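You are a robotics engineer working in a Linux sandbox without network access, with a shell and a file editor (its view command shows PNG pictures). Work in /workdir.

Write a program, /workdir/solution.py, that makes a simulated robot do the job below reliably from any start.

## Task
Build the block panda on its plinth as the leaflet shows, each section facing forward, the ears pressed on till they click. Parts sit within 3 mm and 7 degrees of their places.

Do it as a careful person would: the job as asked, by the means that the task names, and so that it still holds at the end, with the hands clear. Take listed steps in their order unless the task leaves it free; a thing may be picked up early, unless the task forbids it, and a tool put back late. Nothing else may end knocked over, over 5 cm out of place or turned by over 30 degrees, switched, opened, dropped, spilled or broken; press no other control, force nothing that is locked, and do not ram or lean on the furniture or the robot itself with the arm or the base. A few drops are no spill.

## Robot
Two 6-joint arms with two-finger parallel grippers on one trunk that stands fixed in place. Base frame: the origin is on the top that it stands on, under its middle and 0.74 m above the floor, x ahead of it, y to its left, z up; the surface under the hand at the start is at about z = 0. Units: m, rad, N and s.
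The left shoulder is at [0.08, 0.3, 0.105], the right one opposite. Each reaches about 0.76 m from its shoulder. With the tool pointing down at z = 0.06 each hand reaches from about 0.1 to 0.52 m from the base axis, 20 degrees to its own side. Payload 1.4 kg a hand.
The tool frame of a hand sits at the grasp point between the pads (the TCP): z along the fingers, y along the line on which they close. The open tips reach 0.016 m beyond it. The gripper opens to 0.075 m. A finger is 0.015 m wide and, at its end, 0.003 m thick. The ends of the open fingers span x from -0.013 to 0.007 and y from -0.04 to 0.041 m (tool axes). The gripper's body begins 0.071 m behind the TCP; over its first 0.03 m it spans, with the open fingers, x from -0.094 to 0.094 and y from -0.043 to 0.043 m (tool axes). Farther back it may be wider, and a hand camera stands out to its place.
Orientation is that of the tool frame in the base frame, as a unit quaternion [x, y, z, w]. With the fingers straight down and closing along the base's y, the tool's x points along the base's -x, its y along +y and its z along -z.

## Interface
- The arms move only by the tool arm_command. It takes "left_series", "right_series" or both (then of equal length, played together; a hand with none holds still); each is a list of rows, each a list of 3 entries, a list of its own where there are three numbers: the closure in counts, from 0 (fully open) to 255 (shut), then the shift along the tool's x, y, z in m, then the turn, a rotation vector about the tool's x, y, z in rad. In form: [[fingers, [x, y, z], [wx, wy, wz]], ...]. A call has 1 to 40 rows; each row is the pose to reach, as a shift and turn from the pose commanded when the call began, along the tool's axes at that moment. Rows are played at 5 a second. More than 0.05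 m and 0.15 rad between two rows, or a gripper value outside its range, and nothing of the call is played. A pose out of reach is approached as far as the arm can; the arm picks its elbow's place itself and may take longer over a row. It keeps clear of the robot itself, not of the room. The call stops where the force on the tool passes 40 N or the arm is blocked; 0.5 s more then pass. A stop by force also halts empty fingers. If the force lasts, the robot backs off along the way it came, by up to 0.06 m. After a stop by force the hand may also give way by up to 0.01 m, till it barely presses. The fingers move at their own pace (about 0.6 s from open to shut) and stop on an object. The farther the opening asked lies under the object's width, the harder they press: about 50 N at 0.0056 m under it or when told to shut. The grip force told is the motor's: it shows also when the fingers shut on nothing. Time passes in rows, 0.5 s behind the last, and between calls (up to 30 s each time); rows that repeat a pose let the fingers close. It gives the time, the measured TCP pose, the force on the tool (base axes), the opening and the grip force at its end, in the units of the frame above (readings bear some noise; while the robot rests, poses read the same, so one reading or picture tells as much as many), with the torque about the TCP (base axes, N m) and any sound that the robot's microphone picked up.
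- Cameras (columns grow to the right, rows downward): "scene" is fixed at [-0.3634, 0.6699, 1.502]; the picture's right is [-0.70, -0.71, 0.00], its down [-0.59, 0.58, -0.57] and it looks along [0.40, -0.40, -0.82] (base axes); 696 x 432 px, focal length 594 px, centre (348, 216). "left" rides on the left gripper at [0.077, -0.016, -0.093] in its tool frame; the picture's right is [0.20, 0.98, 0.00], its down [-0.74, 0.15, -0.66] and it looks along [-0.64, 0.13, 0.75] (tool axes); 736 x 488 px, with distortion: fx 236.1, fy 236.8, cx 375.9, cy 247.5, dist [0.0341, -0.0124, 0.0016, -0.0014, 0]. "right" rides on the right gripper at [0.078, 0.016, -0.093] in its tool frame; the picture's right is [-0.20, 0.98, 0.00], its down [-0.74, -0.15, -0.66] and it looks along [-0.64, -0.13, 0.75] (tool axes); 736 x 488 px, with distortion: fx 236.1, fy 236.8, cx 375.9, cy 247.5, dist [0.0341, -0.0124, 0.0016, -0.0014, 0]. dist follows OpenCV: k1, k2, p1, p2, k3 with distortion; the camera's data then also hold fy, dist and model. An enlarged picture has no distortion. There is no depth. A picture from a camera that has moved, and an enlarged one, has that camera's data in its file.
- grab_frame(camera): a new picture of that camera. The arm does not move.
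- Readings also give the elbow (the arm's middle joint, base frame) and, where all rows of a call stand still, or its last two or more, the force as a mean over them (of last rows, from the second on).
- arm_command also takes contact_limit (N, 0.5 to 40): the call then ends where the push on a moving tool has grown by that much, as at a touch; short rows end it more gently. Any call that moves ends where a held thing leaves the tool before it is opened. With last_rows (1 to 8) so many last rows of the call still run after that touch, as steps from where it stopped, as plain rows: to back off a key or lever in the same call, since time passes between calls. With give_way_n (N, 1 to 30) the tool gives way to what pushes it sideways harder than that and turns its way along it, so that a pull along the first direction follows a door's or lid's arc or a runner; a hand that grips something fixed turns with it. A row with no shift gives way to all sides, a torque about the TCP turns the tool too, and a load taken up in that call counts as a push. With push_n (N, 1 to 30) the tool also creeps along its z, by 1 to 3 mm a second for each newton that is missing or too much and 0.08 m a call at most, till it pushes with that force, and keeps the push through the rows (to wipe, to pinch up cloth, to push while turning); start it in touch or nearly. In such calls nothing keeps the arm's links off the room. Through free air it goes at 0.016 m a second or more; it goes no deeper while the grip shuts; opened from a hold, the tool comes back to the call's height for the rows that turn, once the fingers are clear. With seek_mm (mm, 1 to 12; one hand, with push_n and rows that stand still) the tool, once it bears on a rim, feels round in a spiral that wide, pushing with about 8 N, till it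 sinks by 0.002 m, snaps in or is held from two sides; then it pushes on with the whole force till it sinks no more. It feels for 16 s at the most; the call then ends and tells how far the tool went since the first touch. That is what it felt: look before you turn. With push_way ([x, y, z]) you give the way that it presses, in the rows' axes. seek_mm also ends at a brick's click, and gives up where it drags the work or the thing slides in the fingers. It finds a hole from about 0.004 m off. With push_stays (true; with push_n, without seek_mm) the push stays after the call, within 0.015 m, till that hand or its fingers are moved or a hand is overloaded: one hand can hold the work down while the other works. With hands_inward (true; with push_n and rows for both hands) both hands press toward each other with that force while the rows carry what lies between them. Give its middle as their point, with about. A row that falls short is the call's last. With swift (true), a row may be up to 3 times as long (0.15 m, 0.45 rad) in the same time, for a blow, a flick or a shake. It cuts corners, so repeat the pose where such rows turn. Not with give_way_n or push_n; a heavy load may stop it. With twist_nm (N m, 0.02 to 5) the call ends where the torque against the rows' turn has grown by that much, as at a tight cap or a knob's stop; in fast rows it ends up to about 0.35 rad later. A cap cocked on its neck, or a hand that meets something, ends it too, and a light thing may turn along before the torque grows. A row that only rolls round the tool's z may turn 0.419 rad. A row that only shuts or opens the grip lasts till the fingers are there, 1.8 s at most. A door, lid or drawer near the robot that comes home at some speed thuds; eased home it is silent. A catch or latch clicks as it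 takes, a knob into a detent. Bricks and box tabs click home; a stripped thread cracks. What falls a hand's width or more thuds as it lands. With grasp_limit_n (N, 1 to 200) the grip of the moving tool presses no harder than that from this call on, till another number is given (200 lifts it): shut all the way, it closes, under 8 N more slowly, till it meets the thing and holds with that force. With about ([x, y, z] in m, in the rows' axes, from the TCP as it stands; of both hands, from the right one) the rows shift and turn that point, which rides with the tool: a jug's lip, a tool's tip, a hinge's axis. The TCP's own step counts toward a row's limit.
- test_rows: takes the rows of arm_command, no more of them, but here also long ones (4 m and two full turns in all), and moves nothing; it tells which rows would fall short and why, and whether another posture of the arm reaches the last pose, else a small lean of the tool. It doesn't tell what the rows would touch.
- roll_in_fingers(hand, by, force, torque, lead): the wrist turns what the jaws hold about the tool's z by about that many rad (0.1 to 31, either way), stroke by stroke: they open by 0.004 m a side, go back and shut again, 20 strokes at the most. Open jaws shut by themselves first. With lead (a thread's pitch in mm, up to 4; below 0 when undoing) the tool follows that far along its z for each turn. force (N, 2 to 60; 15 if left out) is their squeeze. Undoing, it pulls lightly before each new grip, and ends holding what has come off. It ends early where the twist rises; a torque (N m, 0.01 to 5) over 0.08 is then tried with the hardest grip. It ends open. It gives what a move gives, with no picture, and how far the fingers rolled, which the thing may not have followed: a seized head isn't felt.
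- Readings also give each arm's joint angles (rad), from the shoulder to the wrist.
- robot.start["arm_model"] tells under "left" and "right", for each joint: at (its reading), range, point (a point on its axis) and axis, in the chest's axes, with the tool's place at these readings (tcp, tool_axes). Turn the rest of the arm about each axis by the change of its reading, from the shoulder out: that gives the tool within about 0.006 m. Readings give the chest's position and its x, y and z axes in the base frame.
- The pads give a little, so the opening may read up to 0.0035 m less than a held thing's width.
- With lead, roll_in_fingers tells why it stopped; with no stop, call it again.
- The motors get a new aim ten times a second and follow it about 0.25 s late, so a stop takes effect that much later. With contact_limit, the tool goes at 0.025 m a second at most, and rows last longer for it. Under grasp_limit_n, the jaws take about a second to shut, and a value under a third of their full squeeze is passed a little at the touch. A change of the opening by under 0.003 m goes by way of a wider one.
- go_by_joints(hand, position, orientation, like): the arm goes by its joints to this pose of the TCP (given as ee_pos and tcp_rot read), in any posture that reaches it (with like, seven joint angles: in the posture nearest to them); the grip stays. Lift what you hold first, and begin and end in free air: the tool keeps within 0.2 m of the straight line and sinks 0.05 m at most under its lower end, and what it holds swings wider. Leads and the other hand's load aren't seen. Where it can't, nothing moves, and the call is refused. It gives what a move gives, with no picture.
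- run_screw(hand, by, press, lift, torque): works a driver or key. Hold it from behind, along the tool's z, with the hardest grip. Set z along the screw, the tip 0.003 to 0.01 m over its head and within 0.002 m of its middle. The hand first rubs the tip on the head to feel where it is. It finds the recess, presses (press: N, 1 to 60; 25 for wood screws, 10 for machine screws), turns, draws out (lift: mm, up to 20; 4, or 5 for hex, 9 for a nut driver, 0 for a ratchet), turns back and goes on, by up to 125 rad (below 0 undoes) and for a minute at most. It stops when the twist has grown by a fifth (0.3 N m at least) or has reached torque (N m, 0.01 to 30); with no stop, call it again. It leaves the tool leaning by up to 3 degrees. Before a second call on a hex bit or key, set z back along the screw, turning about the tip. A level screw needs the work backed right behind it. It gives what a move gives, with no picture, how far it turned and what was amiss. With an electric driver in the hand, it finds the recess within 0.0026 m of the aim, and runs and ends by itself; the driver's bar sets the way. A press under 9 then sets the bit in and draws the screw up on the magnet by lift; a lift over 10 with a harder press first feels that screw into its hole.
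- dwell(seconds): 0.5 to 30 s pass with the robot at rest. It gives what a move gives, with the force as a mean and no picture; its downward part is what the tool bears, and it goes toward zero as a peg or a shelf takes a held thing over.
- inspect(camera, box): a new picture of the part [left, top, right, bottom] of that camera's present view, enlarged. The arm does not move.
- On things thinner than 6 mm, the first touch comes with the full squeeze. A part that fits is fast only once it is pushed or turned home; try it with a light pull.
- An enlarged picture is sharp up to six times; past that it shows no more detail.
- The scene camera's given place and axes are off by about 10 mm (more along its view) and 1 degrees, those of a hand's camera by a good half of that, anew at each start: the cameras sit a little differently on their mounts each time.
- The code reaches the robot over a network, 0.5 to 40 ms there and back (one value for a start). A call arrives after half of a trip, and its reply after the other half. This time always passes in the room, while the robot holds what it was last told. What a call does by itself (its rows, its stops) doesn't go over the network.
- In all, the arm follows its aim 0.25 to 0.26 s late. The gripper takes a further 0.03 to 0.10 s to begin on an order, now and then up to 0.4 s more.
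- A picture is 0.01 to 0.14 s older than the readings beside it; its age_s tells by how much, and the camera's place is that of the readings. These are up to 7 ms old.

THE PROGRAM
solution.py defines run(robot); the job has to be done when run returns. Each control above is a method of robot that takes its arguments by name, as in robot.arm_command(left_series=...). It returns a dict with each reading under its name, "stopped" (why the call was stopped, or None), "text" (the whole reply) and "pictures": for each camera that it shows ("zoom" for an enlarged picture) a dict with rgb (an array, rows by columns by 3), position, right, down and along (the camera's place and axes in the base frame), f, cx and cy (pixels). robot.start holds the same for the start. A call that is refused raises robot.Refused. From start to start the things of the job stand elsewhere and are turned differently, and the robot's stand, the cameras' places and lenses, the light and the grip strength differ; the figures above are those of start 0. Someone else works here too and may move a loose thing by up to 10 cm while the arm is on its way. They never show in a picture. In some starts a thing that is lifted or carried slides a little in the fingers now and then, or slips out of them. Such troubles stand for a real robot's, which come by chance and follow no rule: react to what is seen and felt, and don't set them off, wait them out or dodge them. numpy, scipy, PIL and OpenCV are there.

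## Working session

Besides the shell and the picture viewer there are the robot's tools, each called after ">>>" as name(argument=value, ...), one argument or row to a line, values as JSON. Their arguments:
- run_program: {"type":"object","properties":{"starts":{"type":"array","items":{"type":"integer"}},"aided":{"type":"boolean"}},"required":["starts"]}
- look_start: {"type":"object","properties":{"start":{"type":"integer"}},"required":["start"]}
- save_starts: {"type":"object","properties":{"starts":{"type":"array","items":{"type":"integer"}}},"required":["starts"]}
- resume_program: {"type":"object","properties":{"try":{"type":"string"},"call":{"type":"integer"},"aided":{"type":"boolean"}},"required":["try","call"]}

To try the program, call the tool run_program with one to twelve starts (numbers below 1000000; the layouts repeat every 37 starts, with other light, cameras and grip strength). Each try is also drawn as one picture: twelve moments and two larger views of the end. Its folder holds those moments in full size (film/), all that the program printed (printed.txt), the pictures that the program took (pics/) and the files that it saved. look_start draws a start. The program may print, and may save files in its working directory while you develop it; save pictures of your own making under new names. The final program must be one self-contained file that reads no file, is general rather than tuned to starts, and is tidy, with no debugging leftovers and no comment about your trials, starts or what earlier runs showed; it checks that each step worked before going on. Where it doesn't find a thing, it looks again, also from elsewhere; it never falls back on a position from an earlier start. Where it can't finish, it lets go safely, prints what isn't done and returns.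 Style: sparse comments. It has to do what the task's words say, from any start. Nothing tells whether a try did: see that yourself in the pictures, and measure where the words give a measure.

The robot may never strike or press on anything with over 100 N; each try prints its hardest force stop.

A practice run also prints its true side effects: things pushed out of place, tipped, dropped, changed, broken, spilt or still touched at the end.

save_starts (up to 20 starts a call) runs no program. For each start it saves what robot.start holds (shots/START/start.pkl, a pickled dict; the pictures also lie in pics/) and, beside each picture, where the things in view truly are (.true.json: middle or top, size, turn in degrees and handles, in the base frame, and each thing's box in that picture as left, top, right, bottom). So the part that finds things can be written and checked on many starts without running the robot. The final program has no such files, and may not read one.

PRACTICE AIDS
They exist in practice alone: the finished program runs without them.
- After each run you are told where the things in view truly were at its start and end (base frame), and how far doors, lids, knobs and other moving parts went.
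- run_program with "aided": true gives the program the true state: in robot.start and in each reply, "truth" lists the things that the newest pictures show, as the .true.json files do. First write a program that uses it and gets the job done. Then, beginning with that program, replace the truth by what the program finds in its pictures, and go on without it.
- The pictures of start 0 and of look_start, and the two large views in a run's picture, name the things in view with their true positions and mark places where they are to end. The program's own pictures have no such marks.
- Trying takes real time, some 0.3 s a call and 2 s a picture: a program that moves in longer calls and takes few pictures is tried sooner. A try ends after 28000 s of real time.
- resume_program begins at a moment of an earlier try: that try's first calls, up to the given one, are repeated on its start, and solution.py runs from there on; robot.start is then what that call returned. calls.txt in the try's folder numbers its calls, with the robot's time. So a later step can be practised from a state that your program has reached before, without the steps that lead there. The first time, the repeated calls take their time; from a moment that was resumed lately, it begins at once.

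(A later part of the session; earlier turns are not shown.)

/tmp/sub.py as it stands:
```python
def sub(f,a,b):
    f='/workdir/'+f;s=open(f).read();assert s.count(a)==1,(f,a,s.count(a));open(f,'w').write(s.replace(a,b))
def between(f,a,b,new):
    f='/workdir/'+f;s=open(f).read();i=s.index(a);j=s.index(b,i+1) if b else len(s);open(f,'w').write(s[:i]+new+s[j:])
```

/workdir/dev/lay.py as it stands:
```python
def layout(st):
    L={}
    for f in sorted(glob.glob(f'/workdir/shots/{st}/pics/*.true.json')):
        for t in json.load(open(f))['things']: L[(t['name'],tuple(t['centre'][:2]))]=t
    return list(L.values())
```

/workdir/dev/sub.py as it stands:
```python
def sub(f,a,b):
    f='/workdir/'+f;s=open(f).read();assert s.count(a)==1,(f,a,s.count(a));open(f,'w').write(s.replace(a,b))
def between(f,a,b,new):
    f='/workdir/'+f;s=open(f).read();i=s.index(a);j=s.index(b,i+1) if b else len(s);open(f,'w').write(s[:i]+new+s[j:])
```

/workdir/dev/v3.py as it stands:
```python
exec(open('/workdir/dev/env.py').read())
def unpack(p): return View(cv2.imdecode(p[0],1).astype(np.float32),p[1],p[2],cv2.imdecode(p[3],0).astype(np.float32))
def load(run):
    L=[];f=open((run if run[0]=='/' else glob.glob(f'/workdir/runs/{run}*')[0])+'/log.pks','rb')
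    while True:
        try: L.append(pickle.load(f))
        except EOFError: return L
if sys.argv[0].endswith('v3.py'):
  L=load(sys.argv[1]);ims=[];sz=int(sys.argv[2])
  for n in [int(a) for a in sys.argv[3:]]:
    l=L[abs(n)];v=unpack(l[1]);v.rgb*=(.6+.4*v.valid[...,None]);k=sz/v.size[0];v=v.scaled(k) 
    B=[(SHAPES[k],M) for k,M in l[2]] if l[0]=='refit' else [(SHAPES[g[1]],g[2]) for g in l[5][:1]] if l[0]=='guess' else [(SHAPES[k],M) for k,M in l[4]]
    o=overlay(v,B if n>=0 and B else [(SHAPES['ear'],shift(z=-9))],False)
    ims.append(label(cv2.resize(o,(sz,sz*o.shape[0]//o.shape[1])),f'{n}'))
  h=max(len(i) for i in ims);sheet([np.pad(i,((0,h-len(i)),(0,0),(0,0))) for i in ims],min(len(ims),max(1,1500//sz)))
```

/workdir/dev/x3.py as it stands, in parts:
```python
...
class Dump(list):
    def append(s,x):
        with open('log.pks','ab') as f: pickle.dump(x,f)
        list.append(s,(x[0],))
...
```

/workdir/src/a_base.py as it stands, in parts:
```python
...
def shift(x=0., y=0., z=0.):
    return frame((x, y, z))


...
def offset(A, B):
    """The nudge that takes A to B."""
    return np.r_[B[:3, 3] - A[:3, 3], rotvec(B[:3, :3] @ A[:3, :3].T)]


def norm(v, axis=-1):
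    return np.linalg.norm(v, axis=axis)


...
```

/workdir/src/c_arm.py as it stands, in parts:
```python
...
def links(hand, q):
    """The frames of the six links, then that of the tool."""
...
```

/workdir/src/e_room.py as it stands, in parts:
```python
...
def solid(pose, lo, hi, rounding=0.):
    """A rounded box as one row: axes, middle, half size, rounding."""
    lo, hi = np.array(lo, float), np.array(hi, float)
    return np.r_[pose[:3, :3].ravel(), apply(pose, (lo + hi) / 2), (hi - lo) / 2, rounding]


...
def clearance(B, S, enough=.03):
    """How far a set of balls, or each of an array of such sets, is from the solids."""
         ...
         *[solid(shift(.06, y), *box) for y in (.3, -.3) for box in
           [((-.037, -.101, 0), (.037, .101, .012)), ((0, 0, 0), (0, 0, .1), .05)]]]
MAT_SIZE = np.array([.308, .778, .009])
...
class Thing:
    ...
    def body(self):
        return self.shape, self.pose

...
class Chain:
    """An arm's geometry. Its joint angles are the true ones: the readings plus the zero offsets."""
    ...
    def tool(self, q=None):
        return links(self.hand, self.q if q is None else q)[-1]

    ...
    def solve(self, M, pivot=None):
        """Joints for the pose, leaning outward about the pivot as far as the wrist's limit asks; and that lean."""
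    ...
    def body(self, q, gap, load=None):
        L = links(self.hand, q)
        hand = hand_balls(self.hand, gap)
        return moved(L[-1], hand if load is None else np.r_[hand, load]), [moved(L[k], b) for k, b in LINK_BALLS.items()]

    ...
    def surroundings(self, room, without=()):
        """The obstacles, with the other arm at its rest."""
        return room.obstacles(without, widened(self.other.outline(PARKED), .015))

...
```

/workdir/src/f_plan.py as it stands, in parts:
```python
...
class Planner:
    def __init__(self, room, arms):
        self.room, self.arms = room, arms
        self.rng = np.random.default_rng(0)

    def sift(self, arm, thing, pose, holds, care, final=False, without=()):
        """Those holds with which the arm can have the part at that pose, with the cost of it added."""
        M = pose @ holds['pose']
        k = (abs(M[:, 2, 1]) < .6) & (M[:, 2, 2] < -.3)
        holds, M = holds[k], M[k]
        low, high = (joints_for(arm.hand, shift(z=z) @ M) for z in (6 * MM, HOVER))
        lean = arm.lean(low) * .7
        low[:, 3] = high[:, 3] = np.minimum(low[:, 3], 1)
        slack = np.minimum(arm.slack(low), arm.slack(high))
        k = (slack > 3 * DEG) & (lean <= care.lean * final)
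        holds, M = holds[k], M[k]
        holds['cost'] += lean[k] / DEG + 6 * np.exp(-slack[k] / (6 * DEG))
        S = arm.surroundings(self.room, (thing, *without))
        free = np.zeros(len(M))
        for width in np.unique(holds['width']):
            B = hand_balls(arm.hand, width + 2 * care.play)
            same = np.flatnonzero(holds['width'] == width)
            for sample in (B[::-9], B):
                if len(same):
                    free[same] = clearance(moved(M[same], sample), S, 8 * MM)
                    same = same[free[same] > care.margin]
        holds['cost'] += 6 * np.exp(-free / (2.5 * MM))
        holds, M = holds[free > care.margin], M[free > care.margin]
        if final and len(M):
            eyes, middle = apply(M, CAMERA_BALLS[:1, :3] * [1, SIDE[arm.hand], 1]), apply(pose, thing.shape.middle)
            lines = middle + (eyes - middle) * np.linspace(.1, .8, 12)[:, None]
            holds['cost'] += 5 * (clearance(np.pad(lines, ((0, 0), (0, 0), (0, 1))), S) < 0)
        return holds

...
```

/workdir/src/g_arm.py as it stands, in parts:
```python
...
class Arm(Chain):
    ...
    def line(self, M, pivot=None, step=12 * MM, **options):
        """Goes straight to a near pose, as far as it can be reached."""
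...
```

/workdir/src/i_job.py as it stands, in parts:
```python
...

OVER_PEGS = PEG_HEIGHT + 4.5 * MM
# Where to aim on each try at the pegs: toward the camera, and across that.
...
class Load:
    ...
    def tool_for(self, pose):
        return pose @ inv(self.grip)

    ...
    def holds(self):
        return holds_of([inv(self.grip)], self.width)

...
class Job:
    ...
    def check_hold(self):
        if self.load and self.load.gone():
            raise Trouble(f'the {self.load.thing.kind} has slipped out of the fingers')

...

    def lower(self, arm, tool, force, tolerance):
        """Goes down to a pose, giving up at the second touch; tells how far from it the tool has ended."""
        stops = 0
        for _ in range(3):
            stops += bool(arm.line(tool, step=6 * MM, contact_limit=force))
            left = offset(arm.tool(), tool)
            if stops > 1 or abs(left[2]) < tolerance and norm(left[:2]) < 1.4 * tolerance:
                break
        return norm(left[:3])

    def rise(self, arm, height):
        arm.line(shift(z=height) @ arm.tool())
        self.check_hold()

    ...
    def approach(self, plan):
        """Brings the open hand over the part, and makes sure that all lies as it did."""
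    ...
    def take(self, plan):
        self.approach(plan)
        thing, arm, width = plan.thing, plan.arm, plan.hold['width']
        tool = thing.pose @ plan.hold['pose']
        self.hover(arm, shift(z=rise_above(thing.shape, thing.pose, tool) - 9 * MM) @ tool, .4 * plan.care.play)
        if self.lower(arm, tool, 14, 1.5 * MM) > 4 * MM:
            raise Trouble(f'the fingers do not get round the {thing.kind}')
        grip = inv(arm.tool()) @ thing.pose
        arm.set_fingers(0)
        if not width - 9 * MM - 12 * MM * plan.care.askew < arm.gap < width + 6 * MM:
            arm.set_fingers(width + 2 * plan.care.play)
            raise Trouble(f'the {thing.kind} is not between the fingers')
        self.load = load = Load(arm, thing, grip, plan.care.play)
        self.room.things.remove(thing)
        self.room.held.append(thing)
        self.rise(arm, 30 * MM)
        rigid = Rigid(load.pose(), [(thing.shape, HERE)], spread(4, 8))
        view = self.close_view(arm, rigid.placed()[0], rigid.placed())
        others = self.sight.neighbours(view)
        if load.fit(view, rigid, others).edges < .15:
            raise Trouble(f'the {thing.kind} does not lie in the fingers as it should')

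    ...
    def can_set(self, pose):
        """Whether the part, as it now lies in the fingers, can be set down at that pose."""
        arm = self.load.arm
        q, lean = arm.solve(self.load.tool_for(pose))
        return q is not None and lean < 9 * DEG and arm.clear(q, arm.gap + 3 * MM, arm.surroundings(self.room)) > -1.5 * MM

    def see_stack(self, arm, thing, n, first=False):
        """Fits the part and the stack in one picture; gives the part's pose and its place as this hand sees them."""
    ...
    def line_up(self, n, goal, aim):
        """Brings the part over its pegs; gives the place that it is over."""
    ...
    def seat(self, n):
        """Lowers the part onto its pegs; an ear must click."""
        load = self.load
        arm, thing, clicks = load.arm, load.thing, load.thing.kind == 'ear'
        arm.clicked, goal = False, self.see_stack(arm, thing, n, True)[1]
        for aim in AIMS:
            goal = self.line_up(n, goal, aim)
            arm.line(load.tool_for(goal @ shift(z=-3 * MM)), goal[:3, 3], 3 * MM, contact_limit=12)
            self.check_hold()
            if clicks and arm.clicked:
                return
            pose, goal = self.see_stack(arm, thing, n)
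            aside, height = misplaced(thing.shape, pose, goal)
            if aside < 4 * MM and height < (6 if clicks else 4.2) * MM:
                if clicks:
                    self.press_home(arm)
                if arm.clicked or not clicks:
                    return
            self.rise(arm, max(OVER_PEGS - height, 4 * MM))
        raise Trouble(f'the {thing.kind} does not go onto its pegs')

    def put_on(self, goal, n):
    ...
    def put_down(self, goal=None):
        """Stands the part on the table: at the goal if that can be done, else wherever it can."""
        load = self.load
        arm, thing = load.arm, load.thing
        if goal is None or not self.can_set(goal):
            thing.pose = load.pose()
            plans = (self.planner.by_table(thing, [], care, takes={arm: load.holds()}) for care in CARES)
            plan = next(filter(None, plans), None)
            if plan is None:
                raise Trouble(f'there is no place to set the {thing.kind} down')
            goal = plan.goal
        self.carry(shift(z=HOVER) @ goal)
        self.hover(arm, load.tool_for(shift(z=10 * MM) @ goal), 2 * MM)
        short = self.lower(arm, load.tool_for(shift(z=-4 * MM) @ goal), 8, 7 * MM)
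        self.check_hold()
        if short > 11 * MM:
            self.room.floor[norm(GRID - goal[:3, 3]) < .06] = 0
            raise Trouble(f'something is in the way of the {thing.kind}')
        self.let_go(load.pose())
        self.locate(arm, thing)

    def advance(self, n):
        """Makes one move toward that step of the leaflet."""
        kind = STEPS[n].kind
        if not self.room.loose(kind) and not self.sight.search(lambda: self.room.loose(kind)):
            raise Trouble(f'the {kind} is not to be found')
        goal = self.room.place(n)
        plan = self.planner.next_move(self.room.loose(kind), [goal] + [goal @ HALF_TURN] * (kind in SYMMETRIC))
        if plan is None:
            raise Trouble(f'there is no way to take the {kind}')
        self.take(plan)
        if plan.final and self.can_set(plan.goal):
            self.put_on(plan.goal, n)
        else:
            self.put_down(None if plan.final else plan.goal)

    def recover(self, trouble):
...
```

View /workdir/runs/016_start1/film.png

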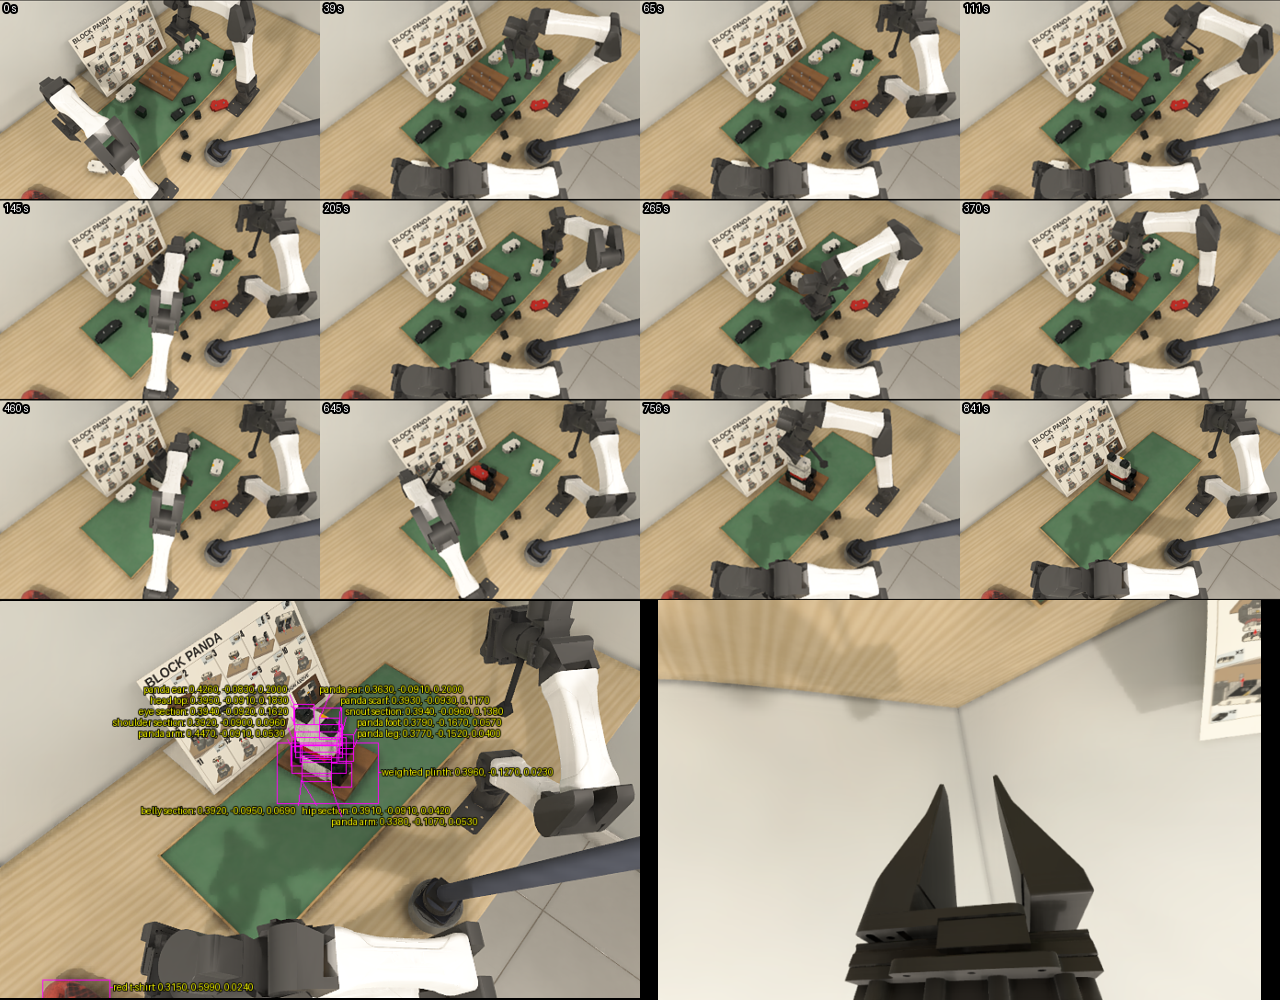

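```bash
cd /workdir; grep -h "STOP" runs/016*/detail.txt runs/015*/detail.txt | grep -v "': 8}" | cut -c1-100 | head -30; grep -h "would meet" runs/016*/detail.txt | cut -c130-300; python - <<'EOF'
exec(open('/workdir/dev/v3.py').read().split("if sys.argv")[0])
L=load('016_start0');st=pickle.load(open(sorted(glob.glob('/workdir/runs/016_start0/state*.pkl'))[0],'rb'))
A=Chain('right');A.offsets=st['arms'][1][0];print((A.offsets/DEG).round(1))
fr=[n for n in range(135,150) if L[n][0]=='frame'];print(fr)
for n in fr:
    l=L[n];q=l[3]+A.offsets;T=A.tool(q)
    if T[0,3]>.2: continue
    print(T.round(2),(q/DEG).round())
    for dz in (0,-.03):
        q2=A.solve(shift(z=dz)@T)[0]-A.offsets;hand,ls=A.body(q2,.04);own=solid(links('right',q2)[1], (0, 0, 0), (0, 0, UPPER_ARM), .04)
        for name,S in (('mounts',STAND[3:]),('own',[own])):
            print(dz,name,[round(float(clearance(b,np.array(S),.2))/MM) for b in [hand[:-len(BODY_BALLS)-len(CAMERA_BALLS)],hand[-len(BODY_BALLS)-len(CAMERA_BALLS):-len(CAMERA_BALLS)],hand[-len(CAMERA_BALLS):]]+ls[1:]])
EOF
grep -A3 "TROUBLE" runs/016_start0/detail.txt | cut -c1-100; grep "PLAN.*foot" runs/016_start0/detail.txt
```

```text
  play l 7 {'contact_limit': 12} err [-0.9  0.7  3.3 -0.   0.  -0.1] F [ 1. -1.  2.] gap 31.3 STOP s
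  play l 7 {'contact_limit': 12} err [ 0.6  1.   4.4  0.2 -0.2 -0.1] F [-1.  2. -1.] gap 31.5 STOP s
  play r 7 {'contact_limit': 12} err [-0.5  0.1  4.8  0.2  0.   0.2] F [-0.  1.  3.] gap 31.3 STOP s
  play l 7 {'contact_limit': 12} err [-0.7 -0.4  4.3 -0.1 -0.  -0.5] F [-0.  2.  1.] gap 31.5 STOP s
  play r 6 {'contact_limit': 12} err [-0.7 -0.3  4.9  0.3 -0.   0.2] F [2. 2. 3.] gap 47.6 STOP stop
  play r 7 {'contact_limit': 12} err [-0.4 -0.7  3.9  0.1 -0.3  0.2] F [-2. -1.  1.] gap 31.5 STOP s
  play r 6 {'contact_limit': 12} err [-1.  -0.8 11.2  0.2 -0.4 -0.1] F [-2. -2.  1.] gap 31.5 STOP s
  play r 6 {'contact_limit': 12} err [ 0.  -0.4  3.8  0.1  0.1 -0.2] F [-3. -1.  0.] gap 31.1 STOP s
  play r 7 {'contact_limit': 12} err [-0.3  0.2  3.6  0.1 -0.3  0.2] F [2. 3. 5.] gap 31.5 STOP stop
  play r 7 {'contact_limit': 12} err [-1.  -0.   4.2 -0.1 -0.2  0. ] F [-2. -1. -0.] gap 31.1 STOP s
  play r 7 {'contact_limit': 12} err [ 0.8 -0.6  3.5  0.1 -0.6 -0.1] F [-1.  1.  1.] gap 31.5 STOP s
  play r 7 {'contact_limit': 12} err [-0.7 -2.5  9.  -0.8 -0.  -0.5] F [-0. -2.  2.] gap 31.5 STOP s
  play r 7 {'contact_limit': 12} err [-0.6 -0.3 14.3  0.6  0.1 -0.2] F [-2. -2.  0.] gap 31.5 STOP s
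  play r 7 {'contact_limit': 12} err [-1.   0.5 15.1  0.9  0.3 -0.1] F [1. 0. 2.] gap 31.5 STOP stop
  play r 7 {'contact_limit': 12} err [-0.4  0.  15.9  0.1  0.4 -0. ] F [-5. -1.  0.] gap 31.5 STOP s
  play r 7 {'contact_limit': 12} err [-0.3 -2.1  8.6 -0.   0.1  0.2] F [-3. -2.  0.] gap 31.5 STOP s
  play r 7 {'contact_limit': 12} err [-0.3 -0.6 15.8  0.8 -0.3 -0.3] F [-0. -0.  0.] gap 31.5 STOP s
  play r 7 {'contact_limit': 12} err [-0.7  1.3 17.   0.1  0.2  0.2] F [4. 0. 3.] gap 31.5 STOP stop
  play r 7 {'contact_limit': 12} err [-1.1 -0.5  7.4  0.2  0.3 -0.2] F [-4. -1.  1.] gap 31.5 STOP s
  play r 7 {'contact_limit': 12} err [ 0.5 -1.2 13.8  0.6 -0.2 -0.2] F [-2. -1. -0.] gap 31.5 STOP s
  play r 7 {'contact_limit': 12} err [ 0.3 -1.1 14.7  0.8  0.3 -0.2] F [-4. -2.  0.] gap 31.5 STOP s
  play r 6 {'contact_limit': 12} err [-1.1 -1.9  8.2 -0.5 -0.1 -0.3] F [-3. -2. -0.] gap 31.5 STOP s
  play r 7 {'contact_limit': 12} err [-1.4  1.4 13.7  0.7  0.2  0.2] F [-5. -3. -2.] gap 31.5 STOP s
  play r 7 {'contact_limit': 20} err [ 51.8  48.4  40.8  13.6 -14.1   0.4] F [-3. -4. -2.] gap 23.4 
hed as far as the arm can': "row 1 (row 1: the arm would meet the robot's body; short by 0.009 m and 0.0 rad)"}
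hed as far as the arm can': "row 1 (row 1: the arm would meet the robot's body; short by 0.006 m and 0.0 rad)"}
hed as far as the arm can': "row 1 (row 1: the arm would meet the robot's body; short by 0.006 m and 0.0 rad)"}
hed as far as the arm can': "row 1 (row 1: the arm would meet the robot's body; short by 0.006 m and 0.0 rad)"}
[ 0.6 -0.3 -0.1  0.6  0.1 -0.6]
[140, 143, 144, 148]
[[-0.09 -1.   -0.01  0.16]
 [-0.99  0.09 -0.1  -0.27]
 [ 0.1   0.   -0.99  0.06]
 [ 0.    0.    0.    1.  ]] [ 39. -27. 142.  69.  94. -45.]
0 mounts [19, 21, 41, 138, 90]
0 own [9, 11, 33, -95, 75]
-0.03 mounts [18, 13, 27, 119, 72]
-0.03 own [9, 3, 27, -95, 61]
[[-0.91  0.09 -0.42  0.17]
 [ 0.08  1.    0.04 -0.28]
 [ 0.42  0.   -0.91  0.06]
 [ 0.    0.    0.    1.  ]] [  3.   0. 130.  74.  86.   7.]
0 mounts [45, 78, 49, 165, 139]
0 own [52, 65, 9, -95, 111]
-0.03 mounts [44, 75, 31, 166, 129]
-0.03 own [64, 65, 6, -95, 107]
TROUBLE the fingers do not get round the foot
  play r 4  err [ 0.7 -1.4 -1.9  0.1 -0.1 -0.1] F [-1.  1. -0.] gap 41.2  
  play r 12  err [-0.6  1.3  0.2  0.1 -0.2  0. ] F [1. 2. 2.] gap 75.1  
travel 2.0s right [ 0.3  -0.03  0.18] [-0.6  1.3  0.2  0.1 -0.2  0. ]
PLAN 0.4s ('foot', 'left', True, 0, 32, 'tilt', 18, 18)
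PLAN 2.4s ('foot', 'right', False, 0, 32, 'tilt', -6, -6)
PLAN 2.5s ('foot', 'right', False, 0, 24, 'tilt', -25, -24)
PLAN 0.2s ('foot', 'right', True, 0, 24, 'tilt', 17, 17)
```

```bash
cd /workdir; cat > /tmp/e.py <<'EOF'
exec(open('/workdir/dev/sub.py').read())
f='src/i_job.py'
between(f,'    def lower(self','    def rise(','''    def lower(self, arm, tool, tolerance, step=6 * MM, pivot=None):
        """Goes down to a pose; since friction can feel like a touch, only a second one ends it. Tells what is left."""
        stops = 0
        for _ in range(3):
            stops += bool(arm.line(tool, pivot, step, contact_limit=TOUCH + 7 * stops))
            self.check_hold()
            left = offset(arm.tool(), tool)
            if stops > 1 or arm.clicked or abs(left[2]) < tolerance and norm(left[:2]) < 1.4 * tolerance:
                break
        return norm(left[:3])

''')
sub(f,'self.lower(arm, tool, 14, 1.5 * MM)','self.lower(arm, tool, 1.5 * MM)')
sub(f,'''        short = self.lower(arm, load.tool_for(shift(z=-4 * MM) @ goal), 8, 7 * MM)
        self.check_hold()
        if short > 11 * MM:
''','''        if self.lower(arm, load.tool_for(shift(z=-4 * MM) @ goal), 7 * MM, 3 * MM) > 11 * MM:
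''')
sub(f,'''            arm.line(load.tool_for(goal @ shift(z=-3 * MM)), goal[:3, 3], 3 * MM, contact_limit=12)
            self.check_hold()
''','''            self.lower(arm, load.tool_for(goal @ shift(z=-3 * MM)), 7 * MM, 3 * MM, goal[:3, 3])
''')
sub(f,'''OVER_PEGS = PEG''','''TOUCH = 12
OVER_PEGS = PEG''')
sub(f,'''        arm.clicked, goal = False, self.see_stack(arm, thing, n, True)[1]
''','''        goal = self.see_stack(arm, thing, n, True)[1]
''')
sub(f,'''            goal = self.line_up(n, goal, aim)
''','''            goal, arm.clicked = self.line_up(n, goal, aim), False
''')
sub(f,'''        self.approach(plan)
        thing, arm, width = plan.thing, plan.arm, plan.hold['width']
''','''        self.approach(plan)
        thing, arm, width = plan.thing, plan.arm, plan.hold['width']
        arm.clicked = False
''')
sub(f,'''        self.take(plan)
        if plan.final and self.can_set(plan.goal):
            self.put_on(plan.goal, n)
        else:
            self.put_down(None if plan.final else plan.goal)
''','''        at = plan.thing.pose
        try:
            self.take(plan)
            at = plan.goal
            if plan.final and self.can_set(plan.goal):
                self.put_on(plan.goal, n)
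            else:
                self.put_down(None if plan.final else plan.goal)
        except Trouble:
            self.planner.failures.append((plan.arm, at @ plan.hold['pose']))
            raise
''')
f='src/f_plan.py'
sub(f,'''        self.rng = np.random.default_rng(0)

''','''        self.rng, self.failures = np.random.default_rng(0), []

''')
sub(f,'''        S = arm.surroundings(self.room, (thing, *without))
        free =''','''        for failed in (pose for who, pose in self.failures if who is arm):
            holds['cost'] += 5 * np.exp(-(norm(M[:, :3, 3] - failed[:3, 3]) / .025) ** 2 - 4 * ((M - failed) ** 2).sum((1, 2)))
        S = arm.surroundings(self.room, (thing, *without))
        free =''')
sub('src/e_room.py','(0, 0, UPPER_ARM), .04)\n        return min','(0, 0, UPPER_ARM), .053)\n        return min')
sub('src/e_room.py','((0, 0, 0), (0, 0, .1), .05)]]]','((0, 0, .012), (0, 0, .1), .058)]]]')
EOF
python /tmp/e.py; cat dev/t12.py | head -40; cat dev/t13.py
```

```text
exec(open('/workdir/dev/env.py').read());exec(open('/workdir/dev/lay.py').read())
def room_of(st):
    L=layout(st);room=Room();room.floor[:]=1
    room.things=[Thing(*true_pose(t)) for t in L if t['name'] in NAMES]
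    best=None
    for x in (.345,.295):
        for y in np.arange(-.145,.31,.05):
            room.mat=shift(x,y);e=sum(abs(apply(t.pose,t.shape.corners)[:,2].min()-room.level(t.middle()))>.004 for t in room.things)+abs(y-room.things[0].pose[1,3])*3+abs(x+.02-room.things[0].pose[0,3])*3
            if best is None or e<best[0]: best=(e,x,y)
    room.mat=shift(*best[1:]);room.leaflet=shift(best[1]+.19,best[2])
    if st in (2,9): room.leaflet=shift(.535,{2:-.025,9:-.07}[st])
    for t in room.things: t.pose[2,3]+=room.level(t.middle())-apply(t.pose,t.shape.corners)[:,2].min()
    return room
if __name__=='__main__':
  rng=np.random.default_rng(int(sys.argv[1]))
  for st in map(int,sys.argv[2:] or range(20)):
    room=room_of(st);arms=[Chain(h) for h in HANDS];P=Planner(room,arms);pl=room.things[0];out=[];t0=time.time()
    for a,b in zip(arms,arms[::-1]): a.other=b;a.offsets=rng.normal(size=6)*2*DEG*(sys.argv[1]!='0')
    for n,s in enumerate(STEPS[1:],1):
        goal=pl.pose@s.place;res='';c=[t for t in room.things if t.kind==s.kind and t.step is None]
        if not c: room.things.append(Thing(s.kind,goal));room.things[-1].step=n;out.append('none');continue
        for _ in range(5):
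            m=p=P.next_move(c,[goal]+[goal@HALF_TURN]*(s.kind in SYMMETRIC))
            if not m: t=c[0];res+='FAIL'+str(t.middle().round(2));break
            t=p.thing;final=p.final;a=p.arm;res+='*'*CARES.index(p.care)+('' if t in c else '('+t.kind+')')+a.hand[0]
            tool=t.pose@p.hold['pose'];q=a.solve(shift(z=rise_above(t.shape,t.pose,tool))@tool)[0]
            r=P.route(a,q,p.hold['width']+2*p.care.play);res+='!' if r is None else str(len(r))
            a.q=a.solve(shift(z=.02)@tool)[0]
            q=a.solve(frame(apply(frame(R=goal[:3,:3]),s.aside)*final+[0,0,HOVER])@p.goal@p.hold['pose'])[0]
            r=None if q is None else P.route(a,q,p.hold['width'],moved(inv(p.hold['pose']),part_balls(t.shape)),[t]);res+='!' if r is None else str(len(r))
            t.pose=p.goal;tool=t.pose@p.hold['pose'];a.q=a.solve(shift(z=rise_above(t.shape,t.pose,tool))@tool)[0]
            r=P.route(a,PARKED,p.hold['width']+2*p.care.play);res+='!' if r is None else '';a.q=PARKED
            if final: break
        t.pose=goal;t.step=n;out.append(res)
    print('%2d'%st,' '.join(out),round(time.time()-t0,1),flush=True)
exec(open('/workdir/dev/t12.py').read().split("if __name__")[0])
def wire(im,view,s,col):
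    c=corners(-s[12:15],s[12:15])@s[:9].reshape(3,3).T+s[9:12]
    for a in range(8):
        for b in (1,2,4):
            if not a&b:
                P=np.linspace(c[a],c[a|b],40);P=P[apply(inv(view.pose),P)[:,2]>.02]
                if len(P)>1: cv2.polylines(im,[view.project(P).astype(np.int32)],False,col)
if __name__=='__main__':
  ims=[]
  for st,p in ((2,[.59,-.31,0]),(5,[.6,-.33,0]),(6,[.58,-.3,0]),(9,[.62,-.37,0]),(9,[.15,-.31,0]),(16,[.55,-.07,0])):
    room=room_of(st);s=pickle.load(open(f'shots/{st}/start.pkl','rb'));v=pic_view(s['pictures']['scene']).facing(np.array(p),.25,1.1*MM);im=v.rgb.copy()
    for so in leaflet_solids(room.leaflet): wire(im,v,so,(255,0,255))
    t=min(room.things,key=lambda t:norm(t.middle()-p));wire(im,v,solid(t.pose,t.shape.lo,t.shape.hi),(0,255,255))
    print(st,t.kind,t.middle(),heading(t.pose)/DEG,room.leaflet[:2,3],room.things[0].pose[:2,3]);ims.append(label(im,str(st)))
  sheet(ims,3)
```

```bash
cd /workdir; sed -i 's/    room.mat=shift(\*best\[1:\]);room.leaflet/    room.plinth=room.things[0];room.plinth.step=0;room.mat=shift(*best[1:]);room.leaflet/; s/    for t in room.things: t.pose\[2,3\]+=room.level(t.middle())-/    for t in room.things: t.pose[2,3]+=(room.level(t.middle()) if t.step is None else .009)-/' dev/t12.py; python dev/t12.py 1 0 1 2 3 4 5 6 7 8 9 > /tmp/o0 2>&1 & python dev/t12.py 1 10 11 12 13 14 15 16 17 18 19 > /tmp/o1 2>&1; wait; cat /tmp/o0 /tmp/o1
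```

```text
 0 l23 r22 r23 l13 r23 l23l14 l23 *(scarf)r13*r22r23 l22 r12 l23 r21r23 r22 r22 l22l23 20.8
 1 l13 r23 r13 r23 r23 r23 r23 r22 l23 l22r22 l23 r13 r13r12 r23 r23 12.3
 2 l23 l23 l13 r23 r23 l23 l13 r23 l22 r12 l12l13 **r23r23 r22 l23 r23 10.4
 3 l23 l23 l13 r23l24 l23 l13 l23 none l12 l22 l13 l22 l23 l13 l22l23 11.4
 4 l23 r23 l23 r13r13 r23 r23 l23 r33 l22 r12 l23 r12r23 r23 r22 r22 10.2
 5 r23 r23 r14 r23 r23 r22 **r23r13 none l22 r22 r22 r13 r13 r23 l23r23 12.9
 6 r23 r23 l13 r23 l23 r23 l23 none l22 **r23r12 l23 r23 r23 r23 r23 8.2
 7 l23 l22 l13 l13 l23 l11l13 l23 l13 l12 l22 l12 l22 r22l23 l23 l12l13 14.3
 8 r23 r23 l22 r23r23 r22 l23 r23 l23 l22 r22 r23 r23 r23 r23 none 8.7
 9 r23 **r13r13 l23 r23 l23 ****r23r23 r23 r23 l22 r22 l22 r23 r13 l22 r23 12.0
10 l23 l23 l23 l13 l23 l22l13 l13 l22 l12 l22 **l13l13 *r23l23 r23l23 l23 l13 20.3
11 **l23l23 r23l23 l23 r23 l23 l22 l23 l22 l13 l22 l12 r23 r22l22 l12 r23l23 26.2
12 l13 l23 l13 r23 l23 l23 l23 l23 l12 l22 l22 l23 l23 l23 l13 5.7
13 l13 l23 l23 l12l13 l13 l24l24 l23 none l12 *r22l23 l13l13 l23 r22l23 r22l32 l12l12 31.1
14 l23 r23 l23 r23 r22 l22l23 l13 none l22 r23l22 **l13l22 r22r22 r12r23 l33 l13 18.5
15 l23 r23 r22r2! none l23 r24 l23 r23 l23 r12 l23 r13 r13 r22 *l23l13 11.5
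16 l13 **r23l23 l23 l13 l13 l23l23 l13 l23 l12 none l12 l23 l23 l13 l23 13.1
17 l23 r23 r13 l22 r22 l24 r23 r13 l22 r23 l23l12 r13 r13 r22 l23 8.1
18 l23 r23 l13 l23 l13 r23 l13 r23 l13 l23 l13 r23 l23 l23 l23 6.1
19 r23 r23 l23 r13 l23 l23 l23 r22 l22 r12 l23r23 r13 r13 r22 r23 7.8
```

>>> run_program(
  starts=[2,8,9,11],
)

```text
start 2: the program ran to its end; ended at 760 s after 398 calls; force stops 0; side effects: none; picture: runs/017_start2/film.png
truly, at the start (base frame, m): weighted plinth middle [0.384, -0.021, 0.022], turned -88.0 degrees; hip section middle [0.372, 0.27, 0.026], turned -27.0 degrees; belly section middle [0.418, -0.2, 0.029], turned -25.0 degrees; panda arm middle [0.227, 0.318, 0.036], turned 23.0 degrees; panda leg middle [0.283, 0.26, 0.023], turned -7.0 degrees; panda foot middle [0.372, 0.416, 0.012], turned -22.0 degrees; panda arm middle [0.12, -0.194, 0.027], turned 13.0 degrees; panda leg middle [0.224, -0.09, 0.023], turned 11.0 degrees; panda foot middle [0.266, -0.192, 0.021], turned -26.0 degrees; shoulder section middle [0.578, 0.335, 0.017], turned 115.0 degrees; panda scarf middle [0.227, -0.29, 0.023], turned 83.0 degrees; snout section middle [0.176, 0.417, 0.017], turned 22.0 degrees; eye section middle [0.589, -0.313, 0.017], turned -93.0 degrees; head top middle [0.332, -0.293, 0.023], turned -172.0 degrees; panda ear middle [0.409, 0.185, 0.021], turned 177.0 degrees; panda ear middle [0.238, 0.095, 0.021], turned 81.0 degrees
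truly, at the end (base frame, m): weighted plinth middle [0.384, -0.021, 0.022], turned -88.0 degrees; hip section middle [0.42, -0.02, 0.042], turned -88.0 degrees; belly section middle [0.417, -0.02, 0.069], turned -88.0 degrees; panda arm middle [0.41, 0.035, 0.052], turned -88.0 degrees; panda leg middle [0.362, -0.045, 0.039], turned -88.0 degrees; panda foot middle [0.345, 0.001, 0.055], turned -87.0 degrees; panda arm middle [0.413, -0.074, 0.052], turned -88.0 degrees; panda leg middle [0.361, 0.001, 0.039], turned -89.0 degrees; panda foot middle [0.346, -0.046, 0.055], turned -88.0 degrees; shoulder section middle [0.42, -0.019, 0.096], turned 93.0 degrees; panda scarf middle [0.416, -0.02, 0.117], turned -88.0 degrees; snout section middle [0.412, -0.021, 0.138], turned -88.0 degrees; eye section middle [0.416, -0.021, 0.162], turned -88.0 degrees; head top middle [0.416, -0.022, 0.183], turned -89.0 degrees; panda ear middle [0.42, -0.054, 0.199], turned 92.0 degrees; panda ear middle [0.419, 0.01, 0.199], turned 92.0 degrees
n 16 max err [11.5 19.4  1.4  0.7  0.7  2. ] bad []
survey views 20 real 258
The panda is built.
real 1150 calls 398

start 8: the program ran to its end; ended at 673 s after 199 calls; force stops 0; side effects: none; picture: runs/017_start8/film.png
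truly, at the start (base frame, m): weighted plinth middle [0.365, -0.045, 0.022], turned -90.0 degrees; hip section middle [0.212, 0.04, 0.026], turned 94.0 degrees; belly section middle [0.441, -0.204, 0.029], turned -130.0 degrees; panda arm middle [0.134, 0.203, 0.012], turned 39.0 degrees; panda leg middle [0.406, 0.092, 0.023], turned -89.0 degrees; panda foot middle [0.102, 0.136, 0.012], turned -110.0 degrees; panda arm middle [0.31, 0.091, 0.036], turned -140.0 degrees; panda leg middle [0.221, -0.046, 0.023], turned 40.0 degrees; panda foot middle [0.153, 0.095, 0.012], turned -19.0 degrees; shoulder section middle [0.459, 0.206, 0.026], turned 112.0 degrees; panda scarf middle [0.258, -0.258, 0.023], turned -180.0 degrees; snout section middle [0.321, 0.289, 0.026], turned -127.0 degrees; eye section middle [0.459, -0.337, 0.026], turned 100.0 degrees; head top middle [0.34, -0.306, 0.023], turned -90.0 degrees; panda ear middle [0.251, -0.122, 0.021], turned -60.0 degrees; green project board middle [0.345, -0.045, 0.007], turned -90.0 degrees
truly, at the end (base frame, m): weighted plinth middle [0.365, -0.045, 0.022], turned -90.0 degrees; hip section middle [0.401, -0.044, 0.042], turned 90.0 degrees; belly section middle [0.397, -0.045, 0.069], turned -90.0 degrees; panda arm middle [0.134, 0.203, 0.012], turned 39.0 degrees; panda leg middle [0.406, 0.092, 0.023], turned -89.0 degrees; panda foot middle [0.102, 0.136, 0.012], turned -110.0 degrees; panda arm middle [0.393, 0.01, 0.052], turned -90.0 degrees; panda leg middle [0.221, -0.046, 0.023], turned 40.0 degrees; panda foot middle [0.153, 0.095, 0.012], turned -19.0 degrees; shoulder section middle [0.459, 0.206, 0.026], turned 112.0 degrees; panda scarf middle [0.258, -0.258, 0.023], turned -180.0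 degrees; snout section middle [0.321, 0.289, 0.026], turned -127.0 degrees; eye section middle [0.459, -0.337, 0.026], turned 100.0 degrees; head top middle [0.34, -0.306, 0.023], turned -90.0 degrees; panda ear middle [0.232, 0.244, 0.021], turned -106.0 degrees; panda ear middle [0.251, -0.122, 0.021], turned -60.0 degrees
n 16 max err [5.2 6.6 4.4 0.4 1.1 1. ] bad [('ear', 'snout', [0.23, 0.24, 0.02], [-90.0, -46.0, -0.0, -0.0, -0.0, -159.0]), ('arm', 'arm', [0.14, 0.2, 0.01], [27.0, 8.0, 28.0, -101.0, -63.0, 121.0])]
survey views 22 real 297
Step 5: the fingers do not get round the arm.
Step 5: the fingers do not get round the arm.
Step 5: there is no way to take the arm.
Step 5: there is no way to take the arm.
Step 5: there is no way to take the arm.
Step 5: there is no way to take the arm.
Step 5: there is no way to take the arm.
Step 5: there is no way to take the arm.
Step 5: there is no way to take the arm.
Step 5: there is no way to take the arm.
Traceback (most recent call last):
  File "<string>", line 51, in run
  File "/workdir/src/i_job.py", line 344, in run
    job.build()
    ~~~~~~~~~^^
  File "/workdir/src/i_job.py", line 330, in build
    self.advance(n)
    ~~~~~~~~~~~~^^^
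  File "<string>", line 41, in advance
KeyError: 'last'
real 1220 calls 199

start 9: the program ran to its end; ended at 327 s after 113 calls; force stops 0; side effects: panda belly is still touched; picture: runs/017_start9/film.png
truly, at the start (base frame, m): weighted plinth middle [0.381, -0.024, 0.022], turned -89.0 degrees; hip section middle [0.25, 0.13, 0.026], turned -90.0 degrees; belly section middle [0.617, -0.37, 0.02], turned 107.0 degrees; panda arm middle [0.329, 0.117, 0.036], turned -87.0 degrees; panda leg middle [0.44, 0.11, 0.023], turned -90.0 degrees; panda foot middle [0.164, -0.077, 0.012], turned 88.0 degrees; panda arm middle [0.227, -0.082, 0.036], turned 94.0 degrees; panda leg middle [0.152, -0.314, 0.014], turned 120.0 degrees; panda foot middle [0.122, -0.016, 0.012], turned 27.0 degrees; shoulder section middle [0.453, 0.245, 0.026], turned -90.0 degrees; panda scarf middle [0.351, -0.221, 0.023], turned 140.0 degrees; snout section middle [0.35, 0.27, 0.026], turned -90.0 degrees; eye section middle [0.445, -0.36, 0.026], turned -90.0 degrees; head top middle [0.295, -0.337, 0.023], turned 35.0 degrees; panda ear middle [0.231, 0.265, 0.021], turned -57.0 degrees; panda ear middle [0.211, 0.018, 0.021], turned 43.0 degrees
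truly, at the end (base frame, m): weighted plinth middle [0.381, -0.024, 0.022], turned -89.0 degrees; hip section middle [0.417, -0.023, 0.042], turned -89.0 degrees; belly section middle [0.226, -0.436, 0.244], turned 135.0 degrees; panda arm middle [0.329, 0.117, 0.036], turned -87.0 degrees; panda leg middle [0.44, 0.11, 0.023], turned -90.0 degrees; panda foot middle [0.164, -0.077, 0.012], turned 88.0 degrees; panda arm middle [0.227, -0.082, 0.036], turned 94.0 degrees; panda leg middle [0.152, -0.314, 0.014], turned 120.0 degrees; panda foot middle [0.122, -0.016, 0.012], turned 27.0 degrees; shoulder section middle [0.453, 0.245, 0.026], turned -90.0 degrees; panda scarf middle [0.351, -0.221, 0.023], turned 140.0 degrees; eye section middle [0.445, -0.36, 0.026], turned -90.0 degrees; head top middle [0.295, -0.337, 0.023], turned 35.0 degrees; panda ear middle [0.231, 0.265, 0.021], turned -57.0 degrees; panda ear middle [0.211, 0.018, 0.021], turned 43.0 degrees; red t-shirt middle [0.315, 0.649, 0.024], its own corners (two of the hem, then the upper outer ends) [[0.345, 0.656, 0.001], [0.323, 0.668, 0.001], [0.266, 0.625, 0.001], [0.331, 0.729, 0.007]], the middle of its top edge [0.316, 0.588, 0.01], 23% lying open
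n 16 max err [10.4 10.5  1.3  0.5  0.4  1.8] bad []
survey views 16 real 212
Step 3: the belly does not lie in the fingers as it should.
Step 3: there is no place to set the belly down.
Step 3: there is no place to set the belly down.
Step 3: there is no place to set the belly down.
Step 3: there is no place to set the belly down.
Step 3: there is no place to set the belly down.
Step 3: there is no place to set the belly down.
Step 3: there is no place to set the belly down.
Step 3: there is no place to set the belly down.
Step 3: there is no place to set the belly down.
Step 3: there is no place to set the belly down.
Step 3: there is no place to set the belly down.
Step 3: there is no place to set the belly down.
Step 3: there is no place to set the belly down.
Not done: there is no place to set the belly down.
real 541 calls 113

start 11: the program ran to its end; ended at 1069 s after 562 calls; force stops 0; side effects: none; picture: runs/017_start11/film.png
truly, at the start (base frame, m): weighted plinth middle [0.361, 0.061, 0.022], turned -85.0 degrees; hip section middle [0.072, 0.162, 0.017], turned -122.0 degrees; belly section middle [0.392, -0.152, 0.029], turned 68.0 degrees; panda arm middle [0.076, 0.06, 0.027], turned 158.0 degrees; panda leg middle [0.207, 0.206, 0.023], turned 103.0 degrees; panda foot middle [0.202, 0.073, 0.021], turned 102.0 degrees; panda arm middle [0.09, -0.012, 0.027], turned -52.0 degrees; panda leg middle [0.314, -0.12, 0.023], turned -153.0 degrees; panda foot middle [0.069, -0.09, 0.012], turned 168.0 degrees; shoulder section middle [0.403, 0.345, 0.026], turned -90.0 degrees; panda scarf middle [0.195, -0.26, 0.023], turned -90.0 degrees; snout section middle [0.278, 0.385, 0.026], turned -30.0 degrees; eye section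 middle [0.395, -0.26, 0.026], turned -90.0 degrees; head top middle [0.314, -0.283, 0.023], turned 75.0 degrees; panda ear middle [0.198, 0.493, 0.012], turned 24.0 degrees; panda ear middle [0.487, -0.23, 0.012], turned 126.0 degrees
truly, at the end (base frame, m): weighted plinth middle [0.361, 0.061, 0.022], turned -85.0 degrees; belly section middle [0.393, 0.063, 0.069], turned -85.0 degrees; panda arm middle [0.394, 0.009, 0.052], turned -85.0 degrees; panda leg middle [0.341, 0.036, 0.039], turned -85.0 degrees; panda foot middle [0.324, 0.035, 0.055], turned -86.0 degrees; panda arm middle [0.384, 0.118, 0.052], turned -84.0 degrees; panda leg middle [0.337, 0.082, 0.039], turned -86.0 degrees; panda foot middle [0.32, 0.082, 0.055], turned -85.0 degrees; shoulder section middle [0.397, 0.063, 0.096], turned 96.0 degrees; snout section middle [0.39, 0.063, 0.138], turned -84.0 degrees; eye section middle [0.395, 0.064, 0.162], turned -84.0 degrees; head top middle [0.395, 0.064, 0.183], turned -84.0 degrees; panda ear middle [0.395, 0.096, 0.199], turned -84.0 degrees; panda ear middle [0.402, 0.033, 0.199], turned -83.0 degrees; red t-shirt middle [0.265, 0.749, 0.024], its own corners (two of the hem, then the upper outer ends) [[0.295, 0.756, 0.001], [0.273, 0.768, 0.001], [0.216, 0.725, 0.001], [0.281, 0.829, 0.007]], the middle of its top edge [0.266, 0.688, 0.01], 23% lying open; teal t-shirt middle [0.022, 0.758, 0.028], its own corners (two of the hem, then the upper outer ends) [[-0.013, 0.796, 0.002], [0.047, 0.783, 0.002], [0.064, 0.823, 0.011], [-0.044, 0.736, 0.001]], the middle of its top edge [0.048, 0.702, 0.015], 20% lying open
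n 16 max err [12.1 12.   0.8  0.8  0.6  2. ] bad []
survey views 22 real 293
Step 2: the fingers do not get round the hip.
Step 2: a part has been moved.
Step 2: a part has been moved.
Step 2: the fingers do not get round the hip.
Step 2: the fingers do not get round the hip.
Step 3: a part has been moved.
The panda is built.
real 1582 calls 562
```

```bash
cd /workdir; f=runs/017_start8/detail.txt; grep -n "ADMIT arm\|second look arm\|FORGET" $f | head; n=$(grep -n "built 4" $f | head -1 | cut -d: -f1); sed -n "$n,$((n+48))p" $f | cut -c1-170
```

```text
38:ADMIT arm [0.312 0.09  0.035] 6317 
74:ADMIT arm [0.14  0.203 0.014] 4779 TIPPED
STATE call 151 built 4 t 305 268
PLAN 40.1s ('arm', 'left', False, 2, 38, 'tilt', 34, -53)
  play l 24  err [-1.6 -0.5  1.6 -0.   0.4 -0. ] F [1. 0. 1.] gap 44.5  
travel 16.3s left [0.12 0.18 0.06] [-1.6 -0.5  1.6 -0.   0.4 -0. ]
  refit 114 0.4s arm [1.04 0.96 0.43] [ 0.7  2.3  0.8  0.9  0.1 -0.2]
  play l 2 {'contact_limit': 20} err [-0.2  0.6 -0.   0.2  0.2 -0.1] F [-1.  0.  1.] gap 44.5  
  play l 5 {'contact_limit': 12} err [ 1.6  0.4  9.1 -0.1 -0.6 -0.4] F [ 1. -1.  4.] gap 44.2  {'left hand out of reach, approached as far as the arm can': "row 3 (row 3:
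  play l 3 {'contact_limit': 12} err [ 1.6  0.6  9.2 -0.  -0.6 -0.4] F [0. 0. 4.] gap 44.2  {'left hand out of reach, approached as far as the arm can': "row 1 (row 1: th
  play l 3 {'contact_limit': 12} err [ 1.6  0.6  9.2 -0.  -0.6 -0.4] F [ 0. -1.  3.] gap 44.2  {'left hand out of reach, approached as far as the arm can': "row 1 (row 1:
TROUBLE the fingers do not get round the arm
  play l 4  err [-0.7 -0.6 -1.6 -0.1  0.3  0.2] F [ 0. -0. -1.] gap 44.5  
  play l 14  err [ 0.1  1.   0.1  0.3 -0.   0.4] F [-3.  4. -1.] gap 74.9  
travel 2.0s left [ 0.32 -0.02  0.16] [ 0.1  1.   0.1  0.3 -0.   0.4]
  refit 115 0.8s plinth [0.98 0.98 0.32] [ 1.6  2.3 -1.  -0.1  0.7  0. ]
STATE call 162 built 4 t 350 268
PLAN 58.4s ('arm', 'right', False, 4, 34, 'tilt', 35, -54)
  play l 17  err [ 2.7  0.3 -2.4 -0.3  0.3 -0.1] F [ 0. -2. -2.] gap 74.9  
travel 15.5s left [0.22 0.43 0.25] [ 2.7  0.3 -2.4 -0.3  0.3 -0.1]
  play r 28  err [ 5.2 -0.8  1.4 -0.1 -0.2  0. ] F [ 0. -4.  0.] gap 38.5  
travel 20.9s right [0.13 0.18 0.06] [ 5.2 -0.8  1.4 -0.1 -0.2  0. ]
 guess 118 0.6s  [ 0.33 -0.07] [('arm', -20609, [0.28, 0.66, 0.01]), ('arm', -20633, [0.26, 0.65, 0.01])]
 guess 119 1.6s tipped [ 0.33 -0.07] [('leg', -20251, [0.33, 0.7, 0.08]), ('leg', -20251, [0.33, 0.7, 0.08])]
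  refit 120 0.4s arm [1.03 0.97 0.39] [ 0.6  0.1  0.6  0.4 -0.8 -0.1]
  play r 2 {'contact_limit': 20} err [-0.4 -0.2  0.  -0.1  0.4  0.1] F [ 0. -7. -1.] gap 38.5  
  play r 5 {'contact_limit': 12} err [-0.   0.4 11.   0.4  0.1 -0.3] F [0. 1. 1.] gap 38.5  {'right hand out of reach, approached as far as the arm can': "row 3 (row 3: t
  play r 3 {'contact_limit': 12} err [-0.   0.6 11.   0.4  0.1 -0.3] F [0. 0. 1.] gap 38.5  {'right hand out of reach, approached as far as the arm can': "row 1 (row 1: t
  play r 3 {'contact_limit': 12} err [-0.   0.6 11.   0.4  0.1 -0.3] F [-0.  0. -0.] gap 38.5  {'right hand out of reach, approached as far as the arm can': "row 1 (row 1
TROUBLE the fingers do not get round the arm
  play r 4  err [-0.3 -0.1 -2.8 -0.2  0.1  0.1] F [ 1.  0. -2.] gap 38.5  
  play r 20  err [-0.2 -0.8  1.7 -0.  -0.4  0. ] F [-3. -5. -5.] gap 74.6  
travel 2.7s right [0.34 0.01 0.17] [-0.2 -0.8  1.7 -0.  -0.4  0. ]
  refit 121 0.9s plinth [0.99 0.98 0.37] [ 0.7 -2.1  2.4  0.4 -0.8 -0. ]
STATE call 175 built 4 t 385 406
PLAN 55.0s None
TROUBLE there is no way to take the arm
  play r 7  err [ 1.9  1.6  0.6 -0.3  0.2 -0.3] F [5. 1. 2.] gap 74.6  
travel 14.5s right [ 0.36 -0.17  0.14] [ 1.9  1.6  0.6 -0.3  0.2 -0.3]
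  refit 123 0.9s plinth [0.98 0.98 0.33] [-2.1  2.4 -0.8 -0.1 -0.   0.1]
STATE call 178 built 4 t 385 439
PLAN 56.0s None
TROUBLE there is no way to take the arm
  play r 8  err [-4.  -0.6  0.7  0.6  0.2  0.2] F [1. 0. 0.] gap 74.6  
travel 15.2s right [ 0.32 -0.08  0.17] [-4.  -0.6  0.7  0.6  0.2  0.2]
  refit 125 0.7s plinth [0.97 0.98 0.36] [ 1.6 -0.6  0.5  0.3 -0.2 -0.3]
STATE call 181 built 4 t 385 472
PLAN 53.6s None
TROUBLE there is no way to take the arm
  play r 6  err [ 0.7  0.   0.6 -0.1 -0.4 -0.1] F [-3. -4. -3.] gap 74.6  
travel 14.2s right [ 0.36 -0.08  0.16] [ 0.7  0.   0.6 -0.1 -0.4 -0.1]
```

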